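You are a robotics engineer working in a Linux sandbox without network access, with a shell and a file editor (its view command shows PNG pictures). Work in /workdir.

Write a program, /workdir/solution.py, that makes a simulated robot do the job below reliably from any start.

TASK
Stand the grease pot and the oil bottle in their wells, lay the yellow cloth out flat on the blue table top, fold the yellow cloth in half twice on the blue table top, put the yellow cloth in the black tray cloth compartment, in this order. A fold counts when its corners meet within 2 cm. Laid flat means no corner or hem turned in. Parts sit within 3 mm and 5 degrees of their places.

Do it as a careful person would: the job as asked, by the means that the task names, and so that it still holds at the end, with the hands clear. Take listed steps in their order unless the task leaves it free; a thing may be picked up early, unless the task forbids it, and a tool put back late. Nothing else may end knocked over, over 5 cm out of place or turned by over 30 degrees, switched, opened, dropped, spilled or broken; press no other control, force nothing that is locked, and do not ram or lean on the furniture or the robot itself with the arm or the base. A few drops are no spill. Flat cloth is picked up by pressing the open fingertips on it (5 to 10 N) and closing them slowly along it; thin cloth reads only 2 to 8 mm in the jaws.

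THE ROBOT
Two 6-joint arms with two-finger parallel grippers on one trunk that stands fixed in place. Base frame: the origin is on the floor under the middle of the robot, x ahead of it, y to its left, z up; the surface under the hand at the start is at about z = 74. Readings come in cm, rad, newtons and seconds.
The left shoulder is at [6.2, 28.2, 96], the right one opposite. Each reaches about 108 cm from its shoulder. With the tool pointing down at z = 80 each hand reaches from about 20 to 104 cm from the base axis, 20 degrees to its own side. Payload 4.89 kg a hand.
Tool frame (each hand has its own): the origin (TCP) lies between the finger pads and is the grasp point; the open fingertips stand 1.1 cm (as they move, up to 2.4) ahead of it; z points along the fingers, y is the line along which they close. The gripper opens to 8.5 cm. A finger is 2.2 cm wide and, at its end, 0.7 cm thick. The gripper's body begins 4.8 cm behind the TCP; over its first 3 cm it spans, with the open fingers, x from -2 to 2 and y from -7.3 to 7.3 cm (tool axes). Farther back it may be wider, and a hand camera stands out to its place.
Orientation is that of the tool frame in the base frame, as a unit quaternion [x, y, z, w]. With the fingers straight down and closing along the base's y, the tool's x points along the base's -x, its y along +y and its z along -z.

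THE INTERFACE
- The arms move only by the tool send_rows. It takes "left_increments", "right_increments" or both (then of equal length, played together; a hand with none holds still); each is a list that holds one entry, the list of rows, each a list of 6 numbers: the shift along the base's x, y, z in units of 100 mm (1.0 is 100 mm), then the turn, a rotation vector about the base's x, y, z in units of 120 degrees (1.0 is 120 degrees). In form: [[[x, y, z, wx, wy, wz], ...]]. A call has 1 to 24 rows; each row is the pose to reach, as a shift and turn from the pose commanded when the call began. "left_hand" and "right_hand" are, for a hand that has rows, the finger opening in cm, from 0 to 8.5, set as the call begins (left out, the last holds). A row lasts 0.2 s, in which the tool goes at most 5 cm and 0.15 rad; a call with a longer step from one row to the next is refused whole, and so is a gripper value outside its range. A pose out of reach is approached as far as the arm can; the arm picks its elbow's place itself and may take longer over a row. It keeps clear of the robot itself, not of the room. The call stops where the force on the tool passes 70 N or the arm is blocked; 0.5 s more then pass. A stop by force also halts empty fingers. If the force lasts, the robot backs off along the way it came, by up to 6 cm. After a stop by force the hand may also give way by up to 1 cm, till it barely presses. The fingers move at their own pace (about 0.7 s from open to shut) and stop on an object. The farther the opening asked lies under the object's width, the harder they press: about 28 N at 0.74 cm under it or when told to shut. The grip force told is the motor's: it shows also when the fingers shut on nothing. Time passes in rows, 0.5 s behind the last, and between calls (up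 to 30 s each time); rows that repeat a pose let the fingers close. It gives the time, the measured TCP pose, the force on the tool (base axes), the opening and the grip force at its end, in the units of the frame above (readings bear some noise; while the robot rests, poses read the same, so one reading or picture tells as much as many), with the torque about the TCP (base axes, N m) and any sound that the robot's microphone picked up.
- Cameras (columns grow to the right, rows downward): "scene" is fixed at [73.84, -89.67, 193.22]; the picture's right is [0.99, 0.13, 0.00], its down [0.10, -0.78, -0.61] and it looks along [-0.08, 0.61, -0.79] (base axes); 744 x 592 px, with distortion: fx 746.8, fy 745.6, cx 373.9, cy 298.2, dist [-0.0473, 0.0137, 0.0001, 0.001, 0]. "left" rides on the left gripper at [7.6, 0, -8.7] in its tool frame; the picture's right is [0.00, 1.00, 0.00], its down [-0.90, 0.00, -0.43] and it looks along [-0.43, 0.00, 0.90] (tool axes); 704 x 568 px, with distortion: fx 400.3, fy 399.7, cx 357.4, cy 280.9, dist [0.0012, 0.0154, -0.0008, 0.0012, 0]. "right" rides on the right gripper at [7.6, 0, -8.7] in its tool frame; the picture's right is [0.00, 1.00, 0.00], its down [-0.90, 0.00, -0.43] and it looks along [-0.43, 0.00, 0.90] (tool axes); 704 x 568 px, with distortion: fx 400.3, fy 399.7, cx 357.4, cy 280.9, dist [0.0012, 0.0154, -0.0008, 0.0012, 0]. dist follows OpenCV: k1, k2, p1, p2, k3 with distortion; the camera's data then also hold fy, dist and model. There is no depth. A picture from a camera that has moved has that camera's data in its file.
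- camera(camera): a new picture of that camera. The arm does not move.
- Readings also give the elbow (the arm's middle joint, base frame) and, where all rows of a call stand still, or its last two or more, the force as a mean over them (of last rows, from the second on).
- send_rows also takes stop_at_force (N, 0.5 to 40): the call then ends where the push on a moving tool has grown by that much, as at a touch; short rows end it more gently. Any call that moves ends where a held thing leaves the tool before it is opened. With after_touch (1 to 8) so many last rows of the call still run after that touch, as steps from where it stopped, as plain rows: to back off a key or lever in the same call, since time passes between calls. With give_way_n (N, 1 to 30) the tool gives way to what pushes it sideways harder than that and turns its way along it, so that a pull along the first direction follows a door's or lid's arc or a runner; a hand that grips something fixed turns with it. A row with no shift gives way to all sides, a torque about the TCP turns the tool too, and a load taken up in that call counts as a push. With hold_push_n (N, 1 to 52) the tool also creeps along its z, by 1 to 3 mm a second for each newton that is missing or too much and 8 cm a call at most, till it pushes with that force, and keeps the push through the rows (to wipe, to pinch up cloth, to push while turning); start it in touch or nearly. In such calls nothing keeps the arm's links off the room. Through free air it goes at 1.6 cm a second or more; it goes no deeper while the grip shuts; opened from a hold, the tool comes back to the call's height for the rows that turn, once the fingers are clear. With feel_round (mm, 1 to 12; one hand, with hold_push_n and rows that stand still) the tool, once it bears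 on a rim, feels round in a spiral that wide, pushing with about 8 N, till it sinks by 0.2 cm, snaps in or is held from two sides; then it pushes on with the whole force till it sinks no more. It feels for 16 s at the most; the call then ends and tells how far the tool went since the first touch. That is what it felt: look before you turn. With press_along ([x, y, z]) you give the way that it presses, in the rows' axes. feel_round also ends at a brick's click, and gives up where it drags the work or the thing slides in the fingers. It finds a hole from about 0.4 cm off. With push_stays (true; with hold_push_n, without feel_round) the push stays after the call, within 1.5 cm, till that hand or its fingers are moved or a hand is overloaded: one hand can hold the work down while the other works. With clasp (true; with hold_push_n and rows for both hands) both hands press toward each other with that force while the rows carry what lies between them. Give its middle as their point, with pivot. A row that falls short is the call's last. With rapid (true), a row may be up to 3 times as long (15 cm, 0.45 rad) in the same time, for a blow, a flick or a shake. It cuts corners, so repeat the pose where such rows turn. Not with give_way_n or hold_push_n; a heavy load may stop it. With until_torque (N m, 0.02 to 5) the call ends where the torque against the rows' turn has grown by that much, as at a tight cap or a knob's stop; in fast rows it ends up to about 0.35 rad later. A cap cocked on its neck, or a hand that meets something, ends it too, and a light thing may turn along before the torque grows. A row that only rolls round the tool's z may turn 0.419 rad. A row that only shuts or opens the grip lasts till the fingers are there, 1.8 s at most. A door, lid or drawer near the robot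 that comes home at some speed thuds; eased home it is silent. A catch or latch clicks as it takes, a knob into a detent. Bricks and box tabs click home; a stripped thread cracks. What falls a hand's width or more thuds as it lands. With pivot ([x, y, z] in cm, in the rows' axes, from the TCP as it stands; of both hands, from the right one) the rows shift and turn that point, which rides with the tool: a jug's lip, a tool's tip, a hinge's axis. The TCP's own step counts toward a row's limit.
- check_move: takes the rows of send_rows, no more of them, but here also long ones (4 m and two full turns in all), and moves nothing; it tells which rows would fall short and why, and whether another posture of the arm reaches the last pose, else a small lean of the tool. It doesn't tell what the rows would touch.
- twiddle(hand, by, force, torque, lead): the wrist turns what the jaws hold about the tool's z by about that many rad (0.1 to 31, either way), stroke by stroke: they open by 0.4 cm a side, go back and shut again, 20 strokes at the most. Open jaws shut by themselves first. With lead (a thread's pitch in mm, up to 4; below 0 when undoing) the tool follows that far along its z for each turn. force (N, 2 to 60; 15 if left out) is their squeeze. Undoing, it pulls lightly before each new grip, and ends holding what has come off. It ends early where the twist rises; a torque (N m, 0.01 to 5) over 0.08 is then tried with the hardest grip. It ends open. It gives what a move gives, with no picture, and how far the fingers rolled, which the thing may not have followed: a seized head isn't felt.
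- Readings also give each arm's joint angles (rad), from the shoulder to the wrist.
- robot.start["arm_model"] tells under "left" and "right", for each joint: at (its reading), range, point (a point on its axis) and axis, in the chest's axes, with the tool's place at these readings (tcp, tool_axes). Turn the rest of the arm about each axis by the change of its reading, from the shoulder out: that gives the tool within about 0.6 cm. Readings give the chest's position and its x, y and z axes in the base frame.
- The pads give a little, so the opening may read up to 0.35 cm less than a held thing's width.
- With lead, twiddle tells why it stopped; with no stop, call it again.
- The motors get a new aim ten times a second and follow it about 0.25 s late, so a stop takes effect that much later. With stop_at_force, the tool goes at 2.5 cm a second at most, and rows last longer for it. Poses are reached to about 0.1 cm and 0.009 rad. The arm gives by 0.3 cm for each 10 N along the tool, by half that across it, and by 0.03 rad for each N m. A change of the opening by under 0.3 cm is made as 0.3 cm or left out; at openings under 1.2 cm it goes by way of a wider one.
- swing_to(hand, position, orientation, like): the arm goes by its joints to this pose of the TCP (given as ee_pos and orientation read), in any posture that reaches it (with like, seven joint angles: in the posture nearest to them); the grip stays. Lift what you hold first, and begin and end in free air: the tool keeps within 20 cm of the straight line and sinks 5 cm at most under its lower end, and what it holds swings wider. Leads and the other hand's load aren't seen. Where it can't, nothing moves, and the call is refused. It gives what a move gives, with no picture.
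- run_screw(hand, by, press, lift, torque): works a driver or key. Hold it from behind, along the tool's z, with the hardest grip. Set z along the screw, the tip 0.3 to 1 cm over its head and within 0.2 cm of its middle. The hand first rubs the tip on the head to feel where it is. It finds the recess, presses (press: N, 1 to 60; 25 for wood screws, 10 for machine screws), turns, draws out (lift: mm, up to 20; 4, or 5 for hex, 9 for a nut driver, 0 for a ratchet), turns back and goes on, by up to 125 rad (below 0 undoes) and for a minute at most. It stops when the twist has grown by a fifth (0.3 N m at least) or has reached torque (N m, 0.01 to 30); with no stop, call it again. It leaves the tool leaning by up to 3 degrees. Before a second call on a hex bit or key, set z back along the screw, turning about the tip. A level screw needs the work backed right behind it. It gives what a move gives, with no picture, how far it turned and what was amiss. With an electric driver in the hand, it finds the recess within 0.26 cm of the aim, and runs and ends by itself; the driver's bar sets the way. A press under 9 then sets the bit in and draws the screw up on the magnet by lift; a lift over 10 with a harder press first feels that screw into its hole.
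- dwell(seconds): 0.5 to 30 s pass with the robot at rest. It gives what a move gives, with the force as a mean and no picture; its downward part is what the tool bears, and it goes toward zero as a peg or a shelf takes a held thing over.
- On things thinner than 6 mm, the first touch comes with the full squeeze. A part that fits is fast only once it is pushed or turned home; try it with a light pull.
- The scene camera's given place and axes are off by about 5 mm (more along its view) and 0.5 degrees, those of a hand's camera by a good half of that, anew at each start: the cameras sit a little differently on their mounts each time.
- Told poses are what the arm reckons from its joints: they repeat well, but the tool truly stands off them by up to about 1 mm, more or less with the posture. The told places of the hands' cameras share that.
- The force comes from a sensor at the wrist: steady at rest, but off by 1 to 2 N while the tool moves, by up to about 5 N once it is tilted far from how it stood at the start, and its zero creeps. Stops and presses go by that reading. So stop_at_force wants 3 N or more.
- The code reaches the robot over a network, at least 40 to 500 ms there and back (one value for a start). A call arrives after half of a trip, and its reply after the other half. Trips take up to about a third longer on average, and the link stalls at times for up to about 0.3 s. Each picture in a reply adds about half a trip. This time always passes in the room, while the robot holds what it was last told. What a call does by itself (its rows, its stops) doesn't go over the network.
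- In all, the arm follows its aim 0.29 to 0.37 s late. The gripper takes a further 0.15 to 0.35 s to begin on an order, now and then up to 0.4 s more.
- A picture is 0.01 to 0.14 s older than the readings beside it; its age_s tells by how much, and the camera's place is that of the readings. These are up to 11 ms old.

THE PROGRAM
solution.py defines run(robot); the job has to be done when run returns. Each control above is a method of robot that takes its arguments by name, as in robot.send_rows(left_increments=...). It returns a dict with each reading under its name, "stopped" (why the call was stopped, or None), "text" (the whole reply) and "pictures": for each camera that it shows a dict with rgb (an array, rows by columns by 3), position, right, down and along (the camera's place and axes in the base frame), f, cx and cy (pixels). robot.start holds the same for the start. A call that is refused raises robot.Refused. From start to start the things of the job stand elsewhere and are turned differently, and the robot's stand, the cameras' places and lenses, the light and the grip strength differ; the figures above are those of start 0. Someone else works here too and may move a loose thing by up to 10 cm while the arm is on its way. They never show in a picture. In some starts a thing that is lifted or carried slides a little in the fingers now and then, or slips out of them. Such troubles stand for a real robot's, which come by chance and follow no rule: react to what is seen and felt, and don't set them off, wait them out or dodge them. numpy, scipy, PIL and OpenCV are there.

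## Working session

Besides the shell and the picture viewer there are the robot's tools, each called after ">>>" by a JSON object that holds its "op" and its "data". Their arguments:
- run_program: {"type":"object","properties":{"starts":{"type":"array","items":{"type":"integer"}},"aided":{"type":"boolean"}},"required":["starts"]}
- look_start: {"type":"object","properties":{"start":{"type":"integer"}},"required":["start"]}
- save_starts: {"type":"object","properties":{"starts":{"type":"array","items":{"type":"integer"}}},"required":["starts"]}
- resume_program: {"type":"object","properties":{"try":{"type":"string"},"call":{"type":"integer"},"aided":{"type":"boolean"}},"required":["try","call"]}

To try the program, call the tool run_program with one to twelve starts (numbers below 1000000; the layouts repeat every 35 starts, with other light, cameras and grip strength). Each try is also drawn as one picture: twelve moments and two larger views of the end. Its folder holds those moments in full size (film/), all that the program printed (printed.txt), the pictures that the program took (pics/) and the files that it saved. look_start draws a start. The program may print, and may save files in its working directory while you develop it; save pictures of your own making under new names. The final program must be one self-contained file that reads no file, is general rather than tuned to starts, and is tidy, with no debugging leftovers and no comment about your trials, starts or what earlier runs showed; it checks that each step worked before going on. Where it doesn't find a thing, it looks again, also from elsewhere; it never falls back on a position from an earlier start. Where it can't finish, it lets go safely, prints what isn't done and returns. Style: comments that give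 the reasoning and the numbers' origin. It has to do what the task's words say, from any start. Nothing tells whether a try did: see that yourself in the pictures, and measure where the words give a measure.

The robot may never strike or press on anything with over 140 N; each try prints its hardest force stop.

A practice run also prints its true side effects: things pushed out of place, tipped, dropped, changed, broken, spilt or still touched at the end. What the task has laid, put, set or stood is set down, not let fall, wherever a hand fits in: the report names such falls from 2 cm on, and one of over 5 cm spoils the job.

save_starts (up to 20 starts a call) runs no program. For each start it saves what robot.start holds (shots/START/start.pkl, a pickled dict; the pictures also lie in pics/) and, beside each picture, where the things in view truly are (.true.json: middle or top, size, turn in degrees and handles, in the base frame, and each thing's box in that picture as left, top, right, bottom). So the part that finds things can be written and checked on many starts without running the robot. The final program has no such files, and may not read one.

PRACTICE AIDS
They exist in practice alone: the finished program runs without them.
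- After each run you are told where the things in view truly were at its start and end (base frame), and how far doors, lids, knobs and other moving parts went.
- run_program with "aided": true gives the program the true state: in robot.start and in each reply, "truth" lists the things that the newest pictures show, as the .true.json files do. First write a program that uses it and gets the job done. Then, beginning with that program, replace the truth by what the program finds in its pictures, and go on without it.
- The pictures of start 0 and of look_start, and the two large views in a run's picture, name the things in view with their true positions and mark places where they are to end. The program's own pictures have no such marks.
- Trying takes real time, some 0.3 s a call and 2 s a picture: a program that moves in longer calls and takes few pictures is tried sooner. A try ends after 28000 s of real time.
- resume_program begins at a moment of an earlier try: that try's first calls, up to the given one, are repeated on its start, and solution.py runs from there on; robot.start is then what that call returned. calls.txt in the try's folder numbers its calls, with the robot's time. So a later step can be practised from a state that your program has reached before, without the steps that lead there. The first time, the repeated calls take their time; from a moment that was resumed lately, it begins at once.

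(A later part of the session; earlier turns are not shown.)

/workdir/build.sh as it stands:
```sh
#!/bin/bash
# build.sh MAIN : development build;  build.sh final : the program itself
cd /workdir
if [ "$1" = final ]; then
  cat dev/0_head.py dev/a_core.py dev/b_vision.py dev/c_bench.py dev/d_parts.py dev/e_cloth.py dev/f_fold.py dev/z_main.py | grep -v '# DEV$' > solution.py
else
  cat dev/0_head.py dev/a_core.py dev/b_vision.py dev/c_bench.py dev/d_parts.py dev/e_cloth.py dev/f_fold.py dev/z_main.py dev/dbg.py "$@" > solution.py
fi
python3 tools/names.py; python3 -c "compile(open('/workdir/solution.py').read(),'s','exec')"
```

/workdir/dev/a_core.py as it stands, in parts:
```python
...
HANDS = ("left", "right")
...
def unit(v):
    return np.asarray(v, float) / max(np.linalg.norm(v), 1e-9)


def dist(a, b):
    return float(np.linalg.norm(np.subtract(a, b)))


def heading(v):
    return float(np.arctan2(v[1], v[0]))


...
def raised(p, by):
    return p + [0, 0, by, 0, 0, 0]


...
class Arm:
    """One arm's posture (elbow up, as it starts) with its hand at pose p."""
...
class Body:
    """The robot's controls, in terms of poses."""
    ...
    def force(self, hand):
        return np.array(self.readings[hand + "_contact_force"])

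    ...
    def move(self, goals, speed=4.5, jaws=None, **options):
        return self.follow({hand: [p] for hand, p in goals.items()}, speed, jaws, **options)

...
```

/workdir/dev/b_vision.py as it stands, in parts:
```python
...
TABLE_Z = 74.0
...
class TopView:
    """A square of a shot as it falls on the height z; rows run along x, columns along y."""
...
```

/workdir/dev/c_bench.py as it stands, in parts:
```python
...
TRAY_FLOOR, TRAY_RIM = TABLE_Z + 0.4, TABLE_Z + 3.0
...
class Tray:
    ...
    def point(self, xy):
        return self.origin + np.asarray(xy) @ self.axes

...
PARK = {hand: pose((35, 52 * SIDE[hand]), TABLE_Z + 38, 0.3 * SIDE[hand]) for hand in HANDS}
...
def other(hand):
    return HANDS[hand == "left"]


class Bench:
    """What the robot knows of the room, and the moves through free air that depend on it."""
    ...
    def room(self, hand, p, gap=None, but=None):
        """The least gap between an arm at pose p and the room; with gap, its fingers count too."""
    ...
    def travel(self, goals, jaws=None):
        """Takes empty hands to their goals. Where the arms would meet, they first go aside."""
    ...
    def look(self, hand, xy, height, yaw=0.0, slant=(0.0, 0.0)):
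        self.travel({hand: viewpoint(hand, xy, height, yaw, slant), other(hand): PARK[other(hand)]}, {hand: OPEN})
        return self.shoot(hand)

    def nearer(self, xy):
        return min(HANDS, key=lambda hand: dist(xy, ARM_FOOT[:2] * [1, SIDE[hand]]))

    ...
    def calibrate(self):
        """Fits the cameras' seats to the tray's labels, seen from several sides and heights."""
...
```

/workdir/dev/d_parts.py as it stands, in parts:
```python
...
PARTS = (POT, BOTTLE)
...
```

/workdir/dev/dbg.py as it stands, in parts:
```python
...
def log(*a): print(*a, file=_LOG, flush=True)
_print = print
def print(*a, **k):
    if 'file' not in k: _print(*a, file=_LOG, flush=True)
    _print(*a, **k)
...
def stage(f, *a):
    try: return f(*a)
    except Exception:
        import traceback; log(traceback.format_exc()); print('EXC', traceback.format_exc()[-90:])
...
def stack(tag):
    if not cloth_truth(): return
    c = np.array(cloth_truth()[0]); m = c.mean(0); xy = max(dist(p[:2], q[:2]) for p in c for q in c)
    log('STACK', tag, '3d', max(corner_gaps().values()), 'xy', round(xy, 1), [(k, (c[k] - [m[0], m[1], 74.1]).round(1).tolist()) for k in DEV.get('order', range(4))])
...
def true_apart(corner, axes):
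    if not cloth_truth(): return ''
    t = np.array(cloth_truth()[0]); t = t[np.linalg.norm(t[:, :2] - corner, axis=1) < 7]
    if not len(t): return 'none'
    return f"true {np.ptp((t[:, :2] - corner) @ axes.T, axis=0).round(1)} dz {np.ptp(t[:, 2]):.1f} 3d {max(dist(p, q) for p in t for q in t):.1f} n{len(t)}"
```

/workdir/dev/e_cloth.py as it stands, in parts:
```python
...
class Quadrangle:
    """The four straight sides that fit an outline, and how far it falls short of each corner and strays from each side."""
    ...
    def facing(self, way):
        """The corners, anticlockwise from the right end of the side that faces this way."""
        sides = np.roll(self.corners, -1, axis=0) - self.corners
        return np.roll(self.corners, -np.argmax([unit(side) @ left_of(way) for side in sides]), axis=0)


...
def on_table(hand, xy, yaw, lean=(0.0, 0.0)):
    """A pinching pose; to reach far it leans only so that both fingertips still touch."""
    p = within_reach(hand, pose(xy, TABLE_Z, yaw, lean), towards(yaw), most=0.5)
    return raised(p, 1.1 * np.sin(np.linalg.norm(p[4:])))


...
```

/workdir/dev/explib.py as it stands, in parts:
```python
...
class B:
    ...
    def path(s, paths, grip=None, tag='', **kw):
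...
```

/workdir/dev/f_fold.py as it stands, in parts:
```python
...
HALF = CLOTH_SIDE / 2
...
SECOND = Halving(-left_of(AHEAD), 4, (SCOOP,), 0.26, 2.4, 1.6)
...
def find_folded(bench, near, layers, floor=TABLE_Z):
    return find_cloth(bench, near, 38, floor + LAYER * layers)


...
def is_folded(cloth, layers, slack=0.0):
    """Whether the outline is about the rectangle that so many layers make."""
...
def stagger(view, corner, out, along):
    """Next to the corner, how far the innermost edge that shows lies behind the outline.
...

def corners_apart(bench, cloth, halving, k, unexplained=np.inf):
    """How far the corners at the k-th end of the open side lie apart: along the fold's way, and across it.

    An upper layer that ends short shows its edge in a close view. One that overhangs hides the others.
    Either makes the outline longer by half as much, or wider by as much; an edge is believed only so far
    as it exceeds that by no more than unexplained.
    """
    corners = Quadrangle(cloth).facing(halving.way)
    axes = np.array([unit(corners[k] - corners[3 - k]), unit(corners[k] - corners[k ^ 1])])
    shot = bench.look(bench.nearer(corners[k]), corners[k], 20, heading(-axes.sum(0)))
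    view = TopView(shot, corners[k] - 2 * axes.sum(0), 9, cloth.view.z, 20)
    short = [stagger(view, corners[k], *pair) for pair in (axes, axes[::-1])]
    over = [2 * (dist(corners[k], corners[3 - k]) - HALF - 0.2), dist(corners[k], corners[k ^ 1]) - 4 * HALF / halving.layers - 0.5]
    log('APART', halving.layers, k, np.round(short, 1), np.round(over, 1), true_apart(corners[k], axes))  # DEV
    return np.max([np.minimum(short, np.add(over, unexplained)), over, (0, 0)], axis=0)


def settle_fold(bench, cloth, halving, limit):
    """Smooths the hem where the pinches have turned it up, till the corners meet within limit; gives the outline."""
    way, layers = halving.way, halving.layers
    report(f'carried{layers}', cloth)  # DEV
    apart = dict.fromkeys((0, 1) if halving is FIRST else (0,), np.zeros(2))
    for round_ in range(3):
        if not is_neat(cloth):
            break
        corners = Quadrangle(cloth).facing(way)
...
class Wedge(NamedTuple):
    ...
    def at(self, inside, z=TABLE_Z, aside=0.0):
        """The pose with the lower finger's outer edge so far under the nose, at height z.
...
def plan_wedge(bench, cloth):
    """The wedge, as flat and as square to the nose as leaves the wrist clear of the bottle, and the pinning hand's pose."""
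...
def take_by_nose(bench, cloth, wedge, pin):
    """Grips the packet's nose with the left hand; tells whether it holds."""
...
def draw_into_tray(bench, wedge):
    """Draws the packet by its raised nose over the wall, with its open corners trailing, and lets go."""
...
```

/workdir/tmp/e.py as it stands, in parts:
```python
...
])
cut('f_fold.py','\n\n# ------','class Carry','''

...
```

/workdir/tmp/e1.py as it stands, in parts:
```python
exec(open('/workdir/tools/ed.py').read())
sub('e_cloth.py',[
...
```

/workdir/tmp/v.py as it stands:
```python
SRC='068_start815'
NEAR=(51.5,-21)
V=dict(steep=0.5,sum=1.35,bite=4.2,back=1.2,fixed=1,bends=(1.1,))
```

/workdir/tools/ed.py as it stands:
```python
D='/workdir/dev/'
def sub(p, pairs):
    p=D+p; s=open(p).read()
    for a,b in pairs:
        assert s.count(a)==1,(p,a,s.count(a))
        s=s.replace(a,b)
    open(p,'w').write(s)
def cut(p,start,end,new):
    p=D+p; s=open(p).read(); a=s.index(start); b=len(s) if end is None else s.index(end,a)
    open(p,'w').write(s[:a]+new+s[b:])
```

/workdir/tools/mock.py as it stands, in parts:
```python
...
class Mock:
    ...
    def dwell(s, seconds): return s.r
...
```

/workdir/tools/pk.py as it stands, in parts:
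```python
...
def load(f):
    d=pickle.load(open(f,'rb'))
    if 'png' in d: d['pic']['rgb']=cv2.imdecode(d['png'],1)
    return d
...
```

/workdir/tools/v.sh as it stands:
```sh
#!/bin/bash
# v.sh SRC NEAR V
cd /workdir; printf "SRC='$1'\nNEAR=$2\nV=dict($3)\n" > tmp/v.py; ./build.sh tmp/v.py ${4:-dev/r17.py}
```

```bash
cd /workdir && grep -h "PINCH \[('.', (3.5, 0.7, 0.08, 1.5)" runs/06[3-9]*/log.txt runs/072*/log.txt | sed 's/PINCH.*1.5), //' | tr '\n' ' '; echo; grep -A4 "PINCH \[('r', (3.5, 0.7, 0.08, 1.5), (0.8, 14\|(0.29, 2" runs/068_start826/log.txt runs/072_start832/log.txt | cut -c1-150; cat tmp/v.py; ls -d runs/069* runs/07[01]* runs/*resum* 2>/dev/null; head -3 runs/071_start815/calls.txt; ls runs/071_start815; cat runs/071_start815/printed.txt | head; grep -n "def restore" -A22 dev/dbg.py; grep -n "def stage" -A8 dev/dbg.py; sed -n '/^def pinch_up/,/^def next_try/p' dev/e_cloth.py
```

```text
(0.32, 41.8), 0.29, 41.5)] (0.73, 23.8), 0.44, 35.1)] (0.72, 26.2), 0.28, 30.1)] (0.29, 15.3), 0.29, 14.8)] (0.84, 12.7), 0.24, 24.8)] (0.84, 9.3), 0.81, 8.2)] (0.32, 41.0), 0.28, 41.0)] (0.35, 14.7), 0.32, 13.2)] 0.39, 21.9)] (0.75, 19.0), 0.65, 15.6)] (0.76, 15.2), 0.4, 41.0)] (0.43, 31.8), 0.41, 31.9)] (0.64, 15.3), 0.41, 39.0)] (0.35, 24.1), 0.35, 23.7)] (0.0, 36.8), 0.0, 36.2)] (0.0, 35.1), 0.0, 35.3)] (0.0, 37.1), 0.0, 36.6)] (0.6, 28.3), 0.44, 21.7)] (0.47, 41.9), 0.45, 41.4)] (0.59, 13.8), 0.52, 13.2)] (0.41, 41.0), 0.41, 41.4)] (0.65, 9.1), 0.65, 7.9)] (0.76, 22.8), 0.4, 27.9)] (0.61, 13.9), 0.44, 27.5)] (0.35, 8.2), 0.31, 8.0)] (0.24, 28.6), 0.2, 28.9)] (0.76, 10.8), 0.4, 28.6)] (0.4, 20.8), 0.36, 20.5)] (0.37, 7.1), 0.15, 43.8)] (0.18, 44.1), 0.18, 43.6)] (0.44, 8.0), 0.37, 4.8)] (0.22, 44.3), 0.22, 43.9)] (0.7, 15.9), 0.67, 13.2)] (0.8, 14.4), 0.23, 35.3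)] (0.95, 34.6), 0.87, 32.3)] (0.42, 14.1), 0.34, 12.2)] (0.32, 20.6), 0.32, 20.7)] (1.32, 38.1), 1.27, 35.7)] (0.48, 26.7), 0.44, 26.9)] (0.88, 7.8), 0.76, 5.6)] (0.0, 21.7), 0.0, 21.3)] (0.48, 28.2), 0.48, 28.1)] (0.0, 22.8), 0.0, 22.7)] (0.36, 42.5), 0.33, 42.5)] (0.53, 5.5), 0.17, 38.3)] (1.32, 28.2), 1.32, 27.6)] (0.29, 28.0), 0.29, 27.5)] (0.88, 27.4), 0.47, 17.7)] (0.31, 27.8), 0.31, 27.7)] (0.24, 33.9), 0.24, 33.9)] (0.57, 24.6), 0.51, 23.7)] (0.36, 11.9), 0.36, 11.3)] (0.7, 17.7), 0.39, 19.9)] (0.4, 20.8), 0.4, 20.9)] (0.2, 38.0), 0.2, 37.5)] (0.72, 30.9), 0.4, 37.6)] (0.47, 4.6), 0.21, 36.1)] (0.39, 35.8), 0.39, 35.7)] (0.59, 8.1), 0.41, 27.5)] (0.23, 12.6), 0.21, 11.5)] 0.23, 31.9)] (0.32, 32.0), 0.32, 31.7)] 
runs/068_start826/log.txt:PINCH [('r', (3.5, 0.7, 0.08, 1.5), (0.8, 14.4), 0.23, 35.3)]
runs/068_start826/log.txt-   #530 [ 2295] t=903.5 n=2 {'right': 3.5}  r [52.39, 0.4, 82.15, -0.07, -0.0, -0.08] F[-1.0, 0.6, -0.6] g3.53/0.0 
runs/068_start826/log.txt-   #531 PIC right next_try-take-fold_in_half ([[42.7, -28.6, 74.2], [44.8, 2.2, 74.3], [46.0, 3.1, 75.6], [42.6, -28.3, 74.3
runs/068_start826/log.txt-RETRY right 0.17
runs/068_start826/log.txt-   #532 [ 2297] t=904.9 n=3   r [52.39, 0.31, 75.5, -0.07, -0.01, -0.08] F[-0.7, 0.0, 0.5] g3.53/0.1 
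--
runs/072_start832/log.txt:PINCH [('r', (3.5, 0.7, 0.08, 1.5), (0.29, 28.0), 0.29, 27.5)]
runs/072_start832/log.txt-   #276 [ 1347] t=635.4 n=2 {'right': 3.5}  r [52.29, -0.15, 82.19, -0.04, 0.0, -0.08] F[-0.4, -0.8, 0.6] g3.48/0.1 
runs/072_start832/log.txt-   #277 PIC right next_try-take-fold_in_half ([[43.5, -28.5, 74.6], [45.5, 3.1, 74.1], [44.6, 2.9, 75.3], [43.7, -28.5, 75.1
runs/072_start832/log.txt-RETRY right -0.51
runs/072_start832/log.txt-   #278 [ 1352] t=638.0 n=3   r [52.38, 0.43, 75.51, -0.03, -0.01, -0.08] F[-0.5, -0.5, 0.9] g3.48/0.1 
SRC='068_start815'
NEAR=(51.5,-21)
V=dict(steep=0.5,sum=1.35,bite=4.2,back=1.2,fixed=1,bends=(1.1,))
runs/069_start815
runs/070_start815
runs/071_start815
1 2.6 s send_rows
2 2.8 s camera
3 3.1 s camera
calls.txt
film
film.png
log.txt
p002_right_find_cloth-find_folded.pkl
p014_left_in.pkl
p019_left_shut.pkl
p025_left_find_cloth-find_folded.pkl
p033_left_find_cloth-find_folded.pkl
pics
printed.txt
solution.py
clear 0.85 0 [2.0, 1.7, 4.9, 3.7, 2.5]
z 74.03755722468848 74.01890394755986
WEDGED 0.4 27.6
before 3d 1.2 xy 1.1 [[0.1,-0.2,0.1],[0.3,-0.2,0.4],[-0.6,0.5,0.8],[0.2,-0,0]]
end 3d 1.4 xy 1.1 [[0,-0.2,0.5],[0.2,-0.2,0.8],[-0.6,0.5,1.3],[0.2,-0.2,0.4]]
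FOLDED? 4 [0.3 0.4 0.4 0.5] [0.2 0.7 0.1 0.3] [0.1 0.2 0.2 0.1] ridges 0 0
SMOOTH 4
bent 3d 1.5 xy 1.4 [[0.1,-0.3,0.5],[0.3,-0.3,0.8],[-0.6,0.8,1],[0.2,-0.3,0.4]]
46:def restore(robot, run):
47-    "the bench as it was in an earlier try"
48-    import glob
49-    body = Body(robot); body.readings = robot.dwell(seconds=0.5); bench = Bench(body); DEV['bench'] = bench
50-    for h in HANDS:
51-        d = pickle.load(open(sorted(glob.glob(f'/workdir/runs/{run}/p*_{h}_*.pkl'))[-1], 'rb')); bench.mounts[h] = d['mount']
52-    bench.low, bench.high = d['bench']['low'], d['bench']['high']; bench.tray = Tray(d['bench']['tray']['origin'], d['bench']['tray']['turn'])
53-    for p in PARTS: bench.posts[p.name] = (bench.tray.point(p.well), p.width / 2, TRAY_FLOOR + p.height)
54-    return bench
55-def stage(f, *a):
56-    try: return f(*a)
57-    except Exception:
58-        import traceback; log(traceback.format_exc()); print('EXC', traceback.format_exc()[-90:])
59-def own_offsets(quad):
60-    "true corners against the fitted quadrangle: distance and height"
61-    if not cloth_truth(): return ''
62-    c = np.array(cloth_truth()[0]); out = []
63-    for q in quad:
64-        k = int(np.argmin(np.linalg.norm(c[:, :2] - q, axis=1))); out.append(f'{k}:{dist(c[k, :2], q):.1f}/{c[k, 2] - 74.1:.1f}')
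65-    return ' '.join(out)
66-def stack(tag):
67-    if not cloth_truth(): return
68-    c = np.array(cloth_truth()[0]); m = c.mean(0); xy = max(dist(p[:2], q[:2]) for p in c for q in c)
55:def stage(f, *a):
56-    try: return f(*a)
57-    except Exception:
58-        import traceback; log(traceback.format_exc()); print('EXC', traceback.format_exc()[-90:])
59-def own_offsets(quad):
60-    "true corners against the fitted quadrangle: distance and height"
61-    if not cloth_truth(): return ''
62-    c = np.array(cloth_truth()[0]); out = []
63-    for q in quad:
def pinch_up(body, grips, push):
    """Presses the open fingertips on the cloth with push newtons, shuts them slowly and lifts them a little."""
    gaps = {grip.hand: grip.pinches[0].gap for grip in grips}
    poses = {grip.hand: grip.poses() for grip in grips}
    body.move({hand: raised(down, 1.4) for hand, (down, _) in poses.items()}, speed=3)
    body.move({hand: raised(down, -1.1) for hand, (down, _) in poses.items()}, speed=0.5, stop_at_force=4)
    body.stay(poses, 2, hold_push_n=push)
    if any(grip.pinches[0].slide for grip in grips):
        body.move({hand: body.at(hand) + shut - down for hand, (down, shut) in poses.items()}, speed=0.4, hold_push_n=5)
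    for share in (0.5, 0):
        body.stay(poses, 2, {hand: 1.5 + share * (gap - 1.5) for hand, gap in gaps.items()}, hold_push_n=push + 1)
    body.set_jaws(dict.fromkeys(poses, 0))
    first = [(body.gap(hand), body.squeeze(hand)) for hand in poses]  # DEV
    # On the table the fingertips may stick short of the full squeeze.
    body.follow({hand: [raised(body.at(hand), up) for up in (0.2, 1.5)] for hand in poses}, speed=0.2)
    log('PINCH', [(g.hand[0], g.pinches[0][:4], f, body.gap(g.hand), body.squeeze(g.hand)) for g, f in zip(grips, first)])  # DEV


def next_try(bench, grip):
```

```bash
cd /workdir && cat > tmp/fx.py <<'EOF'
exec(open('/workdir/tools/ed.py').read())
cut('f_fold.py','def corners_apart(','def settle_fold(','''class Overlap(NamedTuple):
    """How the layers lie at one corner, along the fold's way and across it."""
    corner: np.ndarray
    axes: np.ndarray
    short: np.ndarray  # by how much the top layer ends inside the outline
    apart: float       # the corners


def overlap_at(bench, cloth, halving, k):
    """The layers at the k-th end of the open side.

    A top layer that ends short shows its edge in a close view. One that overhangs hides the others,
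    but makes the outline longer by half as much, or wider by as much.
    """
    corners = Quadrangle(cloth).facing(halving.way)
    axes = np.array([unit(corners[k] - corners[3 - k]), unit(corners[k] - corners[k ^ 1])])
    shot = bench.look(bench.nearer(corners[k]), corners[k], 20, heading(-axes.sum(0)))
    view = TopView(shot, corners[k] - 2 * axes.sum(0), 9, cloth.view.z, 20)
    short = np.maximum([stagger(view, corners[k], *pair) for pair in (axes, axes[::-1])], 0)
    over = [2 * (dist(corners[k], corners[3 - k]) - HALF - 0.2), dist(corners[k], corners[k ^ 1]) - 4 * HALF / halving.layers - 0.5]
    log('APART', halving.layers, k, np.round(short, 1), np.round(over, 1), true_apart(corners[k], axes))  # DEV
    if halving is SECOND:  # a line much farther in than the packet's width allows for is a wrinkle
        short[1] = min(short[1], max(over[1] + 1.7, 0))
    return Overlap(corners[k], axes, short, float(np.linalg.norm(np.maximum(short, over))))


def draw_out(bench, overlap, floor):
    """Draws a top layer that ends short out to the others, by rubbing lightly on it with the shut fingertips."""
    body, shift = bench.body, np.clip(overlap.short - 0.3, 0, 1.8) @ overlap.axes
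    shift = shift * DEV.get('frac', 1)  # DEV
    spot = overlap.corner - (overlap.short + 2.5) @ overlap.axes
    spot = overlap.corner - (overlap.short + DEV.get('inside', 2.5)) @ overlap.axes  # DEV
    starts = [(hand, raised(on_table(hand, spot, yaw), floor + 0.5 - TABLE_Z)) for hand in HANDS for yaw in np.arange(-2, 2.1, 0.5)]
    starts = [(hand, p) for hand, p in starts if Arm(hand, p).fits and bench.room(hand, p + [*shift, 0, 0, 0, 0], 0) > 0.3]
    if starts:
        hand, start = min(starts, key=lambda choice: 10 * np.linalg.norm(choice[1][4:]) + 0.1 * abs(choice[1][3]) + Arm(*choice).stretch / 100)
        bench.travel({hand: raised(start, 2.5), other(hand): PARK[other(hand)]}, {hand: 0})
        body.move({hand: raised(start, -1.5)}, speed=0.5, stop_at_force=3)
        log('DRAW OUT', hand, start.round(1), body.at(hand).round(2), shift.round(1))  # DEV
        if 'up' in DEV: body.move({hand: raised(body.at(hand), DEV['up'])}); body.move({hand: body.at(hand) + [*shift, 0, 0, 0, 0]}, speed=0.4); log('F', body.force(hand)); body.move({hand: raised(body.at(hand), 5)}, speed=2); return  # DEV
        body.move({hand: body.at(hand) + [*shift, 0, 0, 0, 0]}, speed=0.4, hold_push_n=DEV.get('push', 2))
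        body.move({hand: raised(body.at(hand), 5)}, speed=2)


''')
EOF
python3 tmp/fx.py
cat > dev/r18.py <<'EOF'
def run(robot):
    def go():
        import os, re
        body = Body(robot); body.readings = robot.dwell(seconds=0.5); bench = Bench(body); DEV['bench'] = bench; DEV.update(V)
        f = f'/workdir/tmp/bench_{SRC}.pkl'
        if os.path.exists(f):
            bench.mounts, bench.casts, bench.low, bench.high, t = pickle.load(open(f, 'rb')); bench.tray = Tray(*t)
        else:
            bench.calibrate(); pickle.dump((bench.mounts, bench.casts, bench.low, bench.high, (bench.tray.origin, bench.tray.turn)), open(f, 'wb'))
        for p in PARTS: bench.posts[p.name] = (bench.tray.point(p.well), p.width / 2, TRAY_FLOOR + p.height)
        floor, near = TABLE_Z, np.array(NEAR)
        cloth = find_folded(bench, near, 4, floor); stack('before')
        if V.get('tray'):
            wedge, pin = plan_wedge(bench, cloth); take_by_nose(bench, cloth, wedge, pin); draw_into_tray(bench, wedge)
            floor, near = TRAY_FLOOR + 0.3, bench.tray.origin
            cloth = find_folded(bench, near, 4, floor); stack('tray')
        for _ in range(V.get('n', 1)):
            o = overlap_at(bench, cloth, SECOND, 0)
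            draw_out(bench, o, floor)
            cloth = find_folded(bench, cloth.middle, 4, floor); stack('drawn'); is_folded(cloth, 4)
        overlap_at(bench, cloth, SECOND, 0)
        for l in open('log.txt').read().split('\n'):
            if l.startswith(('STACK', 'FOLDED', 'APART', 'DRAW OUT', 'F ')): _print(re.sub(r'\(\d, |\)|STACK |\.0\b', '', l).replace(', ', ','))
    stage(go)
EOF
python3 - <<'EOF'
import glob,os
L=[l.split() for l in open('/workdir/runs/073_start909/calls.txt')]
cams=[l[0] for l in L if l[-1]=='camera']
P=sorted([os.path.basename(f) for f in glob.glob('/workdir/runs/073_start909/pics/*.png') if not os.path.basename(f).startswith('000')],key=lambda f:int(f.split('_')[0]))
print(len(cams),len(P),list(zip(cams,P))[-16:])
EOF
sed -n 1,45p dev/dbg.py; tools/v.sh 909 "(51,-22)" "n=1" dev/r18.py
```

```text
96 96 [('357', '403_right.png'), ('372', '419_right.png'), ('374', '421_right.png'), ('376', '423_left.png'), ('378', '425_left.png'), ('380', '427_right.png'), ('382', '429_right.png'), ('383', '430_left.png'), ('401', '449_left.png'), ('403', '451_left.png'), ('405', '453_left.png'), ('407', '455_left.png'), ('409', '458_left.png'), ('411', '460_left.png'), ('413', '462_left.png'), ('415', '464_left.png')]
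# ---- development only -------------------------------------------------------
import os, pickle, time
_T0 = time.time(); _N = [0]; TRUTH = {}; DEV = {}
def START(): return int(os.getcwd().split('start')[-1].split('_')[0])
def _remember(reply):
    for t in reply.get('truth') or []: TRUTH[t['name']] = t
def cloth_truth():
    c = TRUTH.get('yellow cloth')
    return None if c is None else (c['own_corners'], c['lies_open'], c['top_z'])
def corner_gaps():
    c = np.array(TRUTH['yellow cloth']['own_corners'])
    return {f'{i}{j}': round(dist(c[i], c[j]), 1) for i in range(4) for j in range(i + 1, 4)}
_LOG = open('log.txt', 'w')
def log(*a): print(*a, file=_LOG, flush=True)
_print = print
def print(*a, **k):
    if 'file' not in k: _print(*a, file=_LOG, flush=True)
    _print(*a, **k)
_send, _picture = Body.send, Body.picture
def send(self, rows, jaws=None, **options):
    _send(self, rows, jaws, **options)
    L = self.readings; _N[0] += 1
    s = ' | '.join(f"{h[0]} {np.round(self.at(h), 2).tolist()} F{L[h+'_contact_force']} g{L[h+'_finger_gap']}/{L[h+'_grasp_force']}" for h in rows)
    log(f"   #{_N[0]} [{time.time()-_T0:5.0f}] t={L['time_s']} n={len(next(iter(rows.values())))} {jaws or ''} {options or ''} {s}", (L['stopped'] or '')[:110])
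    extra = [l for l in L['text'].split('\n') if not l.startswith(('time_s', 'left_', 'right_', 'chest', 'left joints', 'right joints', 'truth')) and l.strip() and l != L['stopped']]
    extra = [l for l in extra if not l.startswith('stops so far')]
    if extra: log('      TEXT:', ' / '.join(extra)[:500])
def picture(self, camera, tag=''):
    r = self.robot.camera(camera=camera); _N[0] += 1
    TRUTH.pop('yellow cloth', None); _remember(r)
    P = r['pictures'][camera]
    rec = dict(pic={k: v for k, v in P.items() if k != 'rgb'}, png=cv2.imencode('.png', np.asarray(P['rgb'], np.uint8))[1], truth=r.get('truth'), reply={k: v for k, v in self.readings.items() if k not in ('pictures', 'truth', 'text')})
    if 'bench' in DEV and camera in HANDS: rec['mount'] = DEV['bench'].mounts[camera]; rec['bench'] = dict(low=DEV['bench'].low, high=DEV['bench'].high, tray=DEV['bench'].tray and vars(DEV['bench'].tray))
    if not tag:
        import inspect
        tag = '-'.join(f.function for f in inspect.stack()[1:5] if f.function not in ('shoot', 'look', 'view', 'run', '<module>', '<dictcomp>', '<listcomp>'))
    pickle.dump(rec, open(f'p{_N[0]:03d}_{camera}_{tag}.pkl', 'wb'))
    log(f'   #{_N[0]} PIC {camera} {tag}', cloth_truth() or '')
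    return P
Body.send, Body.picture = send, picture
def nearest_own(xy):
    c = cloth_truth()
    if c is None: return None
    d = [dist(p[:2], xy) for p in c[0]]; k = int(np.argmin(d))
    return f'{k}:{d[k]:.1f}'
undefined ['corners_apart']
unused ['START', '_picture', 'restore']
```

>>> {"op": "resume_program", "data": {"try": "073_start909", "call": 374, "aided": true}}

```text
start 909: the program ran to its end; ended at 743 s after 36 calls; force stops 0; side effects: none; picture: runs/074_start909/film.png
truly, at the start (base frame, cm): grease pot middle [66.2, 20.1, 76.7], turned -143.0 degrees; oil bottle middle [64.9, 4.7, 78.2], turned -16.0 degrees; yellow cloth middle [48.9, -12.8, 76.0], its own corners [[56.9, -17.6, 74.7], [48.9, -10.9, 74.1], [50.7, -2.3, 74.1], [39.4, -20.3, 74.1]], 25% lying open; blue table top top [59.8, -6.3, 74.0], turned 90.0 degrees; black tray cloth compartment top [47.0, 17.2, 74.4], turned 90.0 degrees; red tape gun middle [45.2, 49.4, 76.9], turned 10.0 degrees; order label middle [64.3, 67.0, 81.5], turned -90.0 degrees; label feeder middle [66.9, 67.0, 77.7], turned -90.0 degrees; black tray middle [43.8, 17.2, 75.5], turned -90.0 degrees
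truly, at the end (base frame, cm): grease pot middle [32.3, 18.5, 77.1], turned -138.0 degrees; oil bottle middle [32.4, 12.7, 78.6], turned -19.0 degrees; yellow cloth middle [50.8, -24.5, 74.4], its own corners [[43.5, -32.1, 74.1], [44.0, -31.9, 74.8], [43.3, -31.9, 74.5], [43.3, -32.5, 74.5]], 26% lying open; blue table top top [59.8, -6.3, 74.0], turned 90.0 degrees; black tray cloth compartment top [46.7, 16.9, 74.4], turned 91.0 degrees; copper choke middle [54.5, -53.5, 75.8], turned -90.0 degrees; copper choke middle [61.5, -53.5, 75.8], turned -90.0 degrees; brush clip middle [54.5, -59.7, 75.5], turned -90.0 degrees; thumb nut middle [69.0, -53.5, 76.3], turned -90.0 degrees; motor brush middle [61.5, -59.7, 75.7], turned -90.0 degrees; motor bearing middle [54.5, -66.0, 75.3], turned -90.0 degrees; thumb nut middle [69.0, -59.5, 76.3], turned -90.0 degrees; motor parts board middle [62.0, -63.0, 75.3], turned -90.0 degrees; red tape gun middle [45.2, 49.4, 76.9], turned 10.0 degrees; brown carton right bottom flap middle [33.3, 70.0, 74.5], turned to -0.0 degrees (shut 90.0, open 0.0); brown carton right wall middle [41.8, 70.0, 74.5], turned to 2.0 degrees (shut 90.0, open 0.0)
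truly, parts that move: brown carton right bottom flap turns from 90 (shut) to 0 (open) degrees: -0 at the start, -0 to -0 on the way, -0 at the end; brown carton back bottom flap turns from 90 (shut) to 0 (open) degrees: 0 at the start, 0 to 0 on the way, 0 at the end; brown carton right wall turns from 90 (shut) to 0 (open) degrees: 2 at the start, 2 to 2 on the way, 2 at the end
before 3d 1.8 xy 1.7 [[-0.1,-0.2,0],[1,0.5,0.8],[-0.3,0.1,0.5],[-0.4,-0.5,0.4]]
APART 4 0 [1.1 1.4] [ 0.3 -0.4] true [1.  1.4] dz 0.8 3d 1.8 n4
DRAW OUT right [ 47.2 -28.5  74.5   0.    0.    0. ] [ 47.29 -28.53  74.31   0.     0.    -0.  ] [-1.  -0.8]
drawn 3d 1 xy 0.9 [[-0,0,0],[0.5,0.2,0.7],[-0.2,0.2,0.4],[-0.2,-0.4,0.4]]
FOLDED? 4 [0.  0.2 0.3 0.4] [0.5 0.3 0.  0.5] [0.1 0.2 0.1 0.1] ridges 2 0
APART 4 0 [0.6 0.8] [ 0.2 -0.3] true [0.6 0.7] dz 0.7 3d 1 n4
```

```bash
cd /workdir && tools/v.sh 909 "(51,-24.5)" "n=2,tray=1" dev/r18.py
```

```text
undefined ['corners_apart']
unused ['START', '_picture', 'restore']
```

>>> {"op": "resume_program", "data": {"try": "073_start909", "call": 374, "aided": true}}

```text
start 909: the program ran to its end; ended at 771 s after 43 calls; force stops 0; side effects: none; picture: runs/075_start909/film.png
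truly, at the start (base frame, cm): grease pot middle [66.2, 20.1, 76.7], turned -143.0 degrees; oil bottle middle [64.9, 4.7, 78.2], turned -16.0 degrees; yellow cloth middle [48.9, -12.8, 76.0], its own corners [[56.9, -17.6, 74.7], [48.9, -10.9, 74.1], [50.7, -2.3, 74.1], [39.4, -20.3, 74.1]], 25% lying open; blue table top top [59.8, -6.3, 74.0], turned 90.0 degrees; black tray cloth compartment top [47.0, 17.2, 74.4], turned 90.0 degrees; red tape gun middle [45.2, 49.4, 76.9], turned 10.0 degrees; order label middle [64.3, 67.0, 81.5], turned -90.0 degrees; label feeder middle [66.9, 67.0, 77.7], turned -90.0 degrees; black tray middle [43.8, 17.2, 75.5], turned -90.0 degrees
truly, at the end (base frame, cm): grease pot middle [32.3, 18.6, 77.1], turned -137.0 degrees; oil bottle middle [32.6, 12.9, 78.6], turned -19.0 degrees; yellow cloth middle [46.7, 16.7, 74.9], its own corners [[40.0, 9.1, 74.5], [40.0, 9.0, 75.2], [39.6, 8.5, 75.0], [39.7, 8.3, 74.8]], 25% lying open; blue table top top [59.8, -6.3, 74.0], turned 90.0 degrees; black tray cloth compartment top [46.8, 17.2, 74.4], turned 91.0 degrees; black tray middle [43.5, 17.1, 75.5], turned -89.0 degrees; red tape gun middle [45.2, 49.4, 76.9], turned 10.0 degrees; copper choke middle [54.5, -53.5, 75.8], turned -90.0 degrees; brush clip middle [54.5, -59.7, 75.5], turned -90.0 degrees
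truly, parts that move: brown carton right bottom flap turns from 90 (shut) to 0 (open) degrees: -0 at the start, -0 to -0 on the way, -0 at the end; brown carton right wall turns from 90 (shut) to 0 (open) degrees: 2 at the start, 2 to 2 on the way, 2 at the end; brown carton back bottom flap turns from 90 (shut) to 0 (open) degrees: 0 at the start, 0 to 0 on the way, 0 at the end
before 3d 1.8 xy 1.7 [[-0.1,-0.2,0],[1,0.5,0.8],[-0.3,0.1,0.5],[-0.4,-0.5,0.4]]
tray 3d 1.8 xy 1.6 [[-0,-0.5,0.4],[0.6,0.9,1.3],[-0.2,0,1],[-0.2,-0.5,0.9]]
APART 4 0 [1.6 1. ] [ 0.2 -0.2] true [1.4 0.9] dz 0.9 3d 1.8 n4
DRAW OUT left [42.8 13.3 75.2  0.   0.   0. ] [42.79 13.23 74.74  0.   -0.   -0.  ] [-0.6 -1.4]
drawn 3d 1.1 xy 1 [[0.2,0.2,0.4],[0.2,0.5,1.2],[-0.2,-0.1,0.9],[-0.2,-0.4,0.8]]
FOLDED? 4 [-0.2 -0.1  0.3  0.5] [0.6 0.4 0.1 0.3] [0.2 0.1 0.1 0.2] ridges 4 0
APART 4 0 [0.9 0.4] [ 0.5 -0.2] true [0.9 0.5] dz 0.8 3d 1.1 n4
DRAW OUT left [42.  12.  75.2  0.   0.   0. ] [42.08 11.97 74.78  0.   -0.   -0.  ] [-0.1 -0.6]
drawn 3d 0.9 xy 0.9 [[0.2,0.4,0.4],[0.2,0.3,1.1],[-0.2,-0.2,0.9],[-0.1,-0.4,0.7]]
FOLDED? 4 [-0.1 -0.1  0.3  0.4] [0.6 0.4 0.1 0.1] [0.1 0.1 0.1 0.3] ridges 0 0
APART 4 0 [0.7 0.3] [ 0.4 -0.2] true [0.8 0.5] dz 0.7 3d 0.9 n4
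```

```bash
cd /workdir && python3 - <<'EOF'
import glob,re,ast,numpy as np
rows=[]
for f in sorted(glob.glob('runs/06[4-8]*/log.txt')+glob.glob('runs/072*/log.txt')):
    f1=None;ap={}
    for l in open(f):
        if l.startswith('FOLD1 smoothed2'):
            v=[np.array(x.split(),float) for x in re.findall(r'\[([^\]]*)\]',l)]; f1=v
        if l.startswith('APART 2'):
            v=[np.array(x.split(),float) for x in re.findall(r'\[([^\]]*)\]',l)]; ap[int(l[8])]=v[0]
        if l.startswith('STACK smoothed4') and f1 is not None:
            s=ast.literal_eval(l[l.index('[('):]); y=[c[1] for _,c in s]; d=float(l.split()[3])
            if d<3.2:
                rows.append([f1[0][1],f1[1][1],y[0]-y[3],y[1]-y[3],y[2]-y[3],y[0]-y[1],d])
                print(f.split('/')[1][:16],'L',f1[0][:2],'R',f1[1][:2],'est',ap.get(1),ap.get(0),'| 2nd,3rd,top',np.round(rows[-1][2:5],1),'2-3 %.1f'%rows[-1][5],d)
            f1=None
r=np.array(rows); print(len(r),r.mean(0).round(2),r.std(0).round(2))
A=np.column_stack([r[:,0],r[:,1],np.ones(len(r))]); c=np.linalg.lstsq(A,r[:,5],rcond=None)[0]; print(c.round(2),(r[:,5]-A@c).std().round(2))
EOF
```

```text
064_start703 L [-0.1 -0.4] R [0.4 0. ] est None None | 2nd,3rd,top [ 0.1 -1.  -0.6] 2-3 1.1 3.0
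064_start704 L [ 0.2 -0.4] R [-0.3  0. ] est None None | 2nd,3rd,top [0.2 0.5 1. ] 2-3 -0.3 1.7
064_start711 L [-0.2 -0.6] R [2.1 0. ] est None None | 2nd,3rd,top [0.  0.9 1.6] 2-3 -0.9 2.5
064_start735 L [ 1.7 -0.3] R [-0.5  1. ] est None None | 2nd,3rd,top [1.  0.7 1.4] 2-3 0.3 1.9
064_start739 L [1.2 0.3] R [1.2 1.3] est None None | 2nd,3rd,top [1.4 0.9 2. ] 2-3 0.5 2.3
064_start746 L [1.9 0.4] R [0.2 0.5] est None None | 2nd,3rd,top [0.3 0.4 1.4] 2-3 -0.1 2.4
064_start781 L [ 0.1 -0.2] R [0. 0.] est None None | 2nd,3rd,top [0.  0.4 0.9] 2-3 -0.4 1.1
065_start810 L [ 0.  -0.2] R [0.2 0.3] est [0.4 0.1] [0.3 0.3] | 2nd,3rd,top [ 0.3 -0.2  0. ] 2-3 0.5 1.1
065_start813 L [-0.1 -0.7] R [-0.1  0.1] est [0.3 0. ] [0.1 0.4] | 2nd,3rd,top [ 0.   0.2 -0.3] 2-3 -0.2 2.1
065_start818 L [-0.4 -0.1] R [-0.7  0.8] est [0.1 0.9] [0.1 0.1] | 2nd,3rd,top [0.8 0.2 1. ] 2-3 0.6 1.7
065_start820 L [-1.  0.] R [-0.1  0.3] est [0.2 0.1] [0.1 0.2] | 2nd,3rd,top [ 0.4 -1.6 -0.5] 2-3 2.0 2.1
065_start821 L [-1.1 -0.4] R [0.3 0.2] est [0.5 0.1] [0.1 0.5] | 2nd,3rd,top [ 0.2 -0.1  0.7] 2-3 0.3 1.2
068_start811 L [0.8 0.1] R [ 0.1 -1.2] est [0.5 0. ] [0.9 0.1] | 2nd,3rd,top [-1.1 -1.5 -0.8] 2-3 0.4 2.3
068_start811 L [0.2 0.7] R [0.3 0.3] est [0.3 0. ] [0.6 0.6] | 2nd,3rd,top [0.2 0.1 1.1] 2-3 0.1 1.6
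068_start815 L [-0.1 -0.9] R [ 0.  -0.2] est [0.3 0. ] [0.4 1. ] | 2nd,3rd,top [-0.2 -0.2  0.5] 2-3 0.0 1.2
068_start815 L [ 0.3 -0.4] R [ 0.7 -0.1] est [0.5 0.1] [0.6 0.3] | 2nd,3rd,top [-0.1  0.1  0.7] 2-3 -0.2 1.3
068_start822 L [0.5 0. ] R [0.2 0.1] est [0.6 0.1] [0.6 0.3] | 2nd,3rd,top [ 0.   0.3 -0.5] 2-3 -0.3 1.2
068_start823 L [ 0.  -0.1] R [0.1 0.1] est [0.4 0. ] [0.3 0.3] | 2nd,3rd,top [ 0.  -0.3  0. ] 2-3 0.3 1.9
068_start824 L [0.1 0. ] R [-0.2  0.2] est [0.4 0.2] [0.5 0.3] | 2nd,3rd,top [ 0.6 -0.3  1. ] 2-3 0.9 1.4
068_start825 L [-0.1 -0.1] R [-0.4  0.6] est [0.2 0.1] [0.1 0.1] | 2nd,3rd,top [ 1.3 -0.7  1.3] 2-3 2.0 2.1
068_start826 L [ 0.5 -0.1] R [0.1 0.1] est [0.4 0.1] [0.6 0.1] | 2nd,3rd,top [ 0.  -0.5  1. ] 2-3 0.5 1.8
068_start827 L [-0.3 -0.3] R [-0.9  0.3] est [0.2 0.2] [0.2 0.2] | 2nd,3rd,top [0.7 0.3 1.3] 2-3 0.4 1.5
068_start828 L [ 0.  -0.3] R [ 0.  -0.5] est [0.5 0. ] [0.5 0.2] | 2nd,3rd,top [-0.5 -0.3 -0.1] 2-3 -0.2 1.9
068_start830 L [ 0.4 -0.3] R [0.4 0.4] est [0.6 0. ] [0.6 0.4] | 2nd,3rd,top [ 0.4 -0.1  0.2] 2-3 0.5 1.8
068_start838 L [-0.1 -0.2] R [0.1 0.7] est [0.4 0.5] [0.1 0.2] | 2nd,3rd,top [0.6 0.  0.3] 2-3 0.6 1.5
068_start838 L [ 0.6 -0.1] R [0.  0.3] est [0.3 0.1] [0.8 0.3] | 2nd,3rd,top [0.2 0.5 1.2] 2-3 -0.3 1.9
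072_start829 L [0.4 0. ] R [0.4 0.1] est [0.4 0.1] [0.6 0.2] | 2nd,3rd,top [0.  0.2 0.4] 2-3 -0.2 1.5
072_start833 L [-1.  -0.7] R [ 0.2 -0.4] est [0.8 0. ] [0.1 0.3] | 2nd,3rd,top [-0.2  0.3  0.3] 2-3 -0.5 1.3
072_start834 L [ 0.1 -0.7] R [ 0.3 -0.1] est [0.2 0. ] [0.8 0.7] | 2nd,3rd,top [-0.2 -0.7  0.3] 2-3 0.5 1.5
072_start835 L [ 0.2 -0.2] R [0.  0.2] est [0.4 0. ] [0.3 0.4] | 2nd,3rd,top [ 0.  -0.9  1. ] 2-3 0.9 2.0
072_start836 L [ 0.4 -0.1] R [-0.4  0.5] est [0.2 0.3] [0.3 0.1] | 2nd,3rd,top [ 0.5 -0.9 -0.4] 2-3 1.4 1.9
072_start839 L [-0.3 -0.2] R [-1.   0.6] est [0.2 0.4] [0.1 0.2] | 2nd,3rd,top [ 1.  -0.8  0.3] 2-3 1.8 1.8
072_start840 L [-0.3 -0.2] R [-0.1 -0.2] est [0.4 0.1] [0.1 0.2] | 2nd,3rd,top [ 0.6 -0.8  0.2] 2-3 1.4 1.6
072_start841 L [ 0.  -0.4] R [-0.3  0.1] est [0.2 0. ] [0.4 0.2] | 2nd,3rd,top [ 0.2 -0.3  0.6] 2-3 0.5 1.3
34 [-0.21  0.19  0.26 -0.15  0.54  0.41  1.75] [0.31 0.44 0.49 0.62 0.69 0.7  0.44]
[0.27 0.42 0.39] 0.67
```

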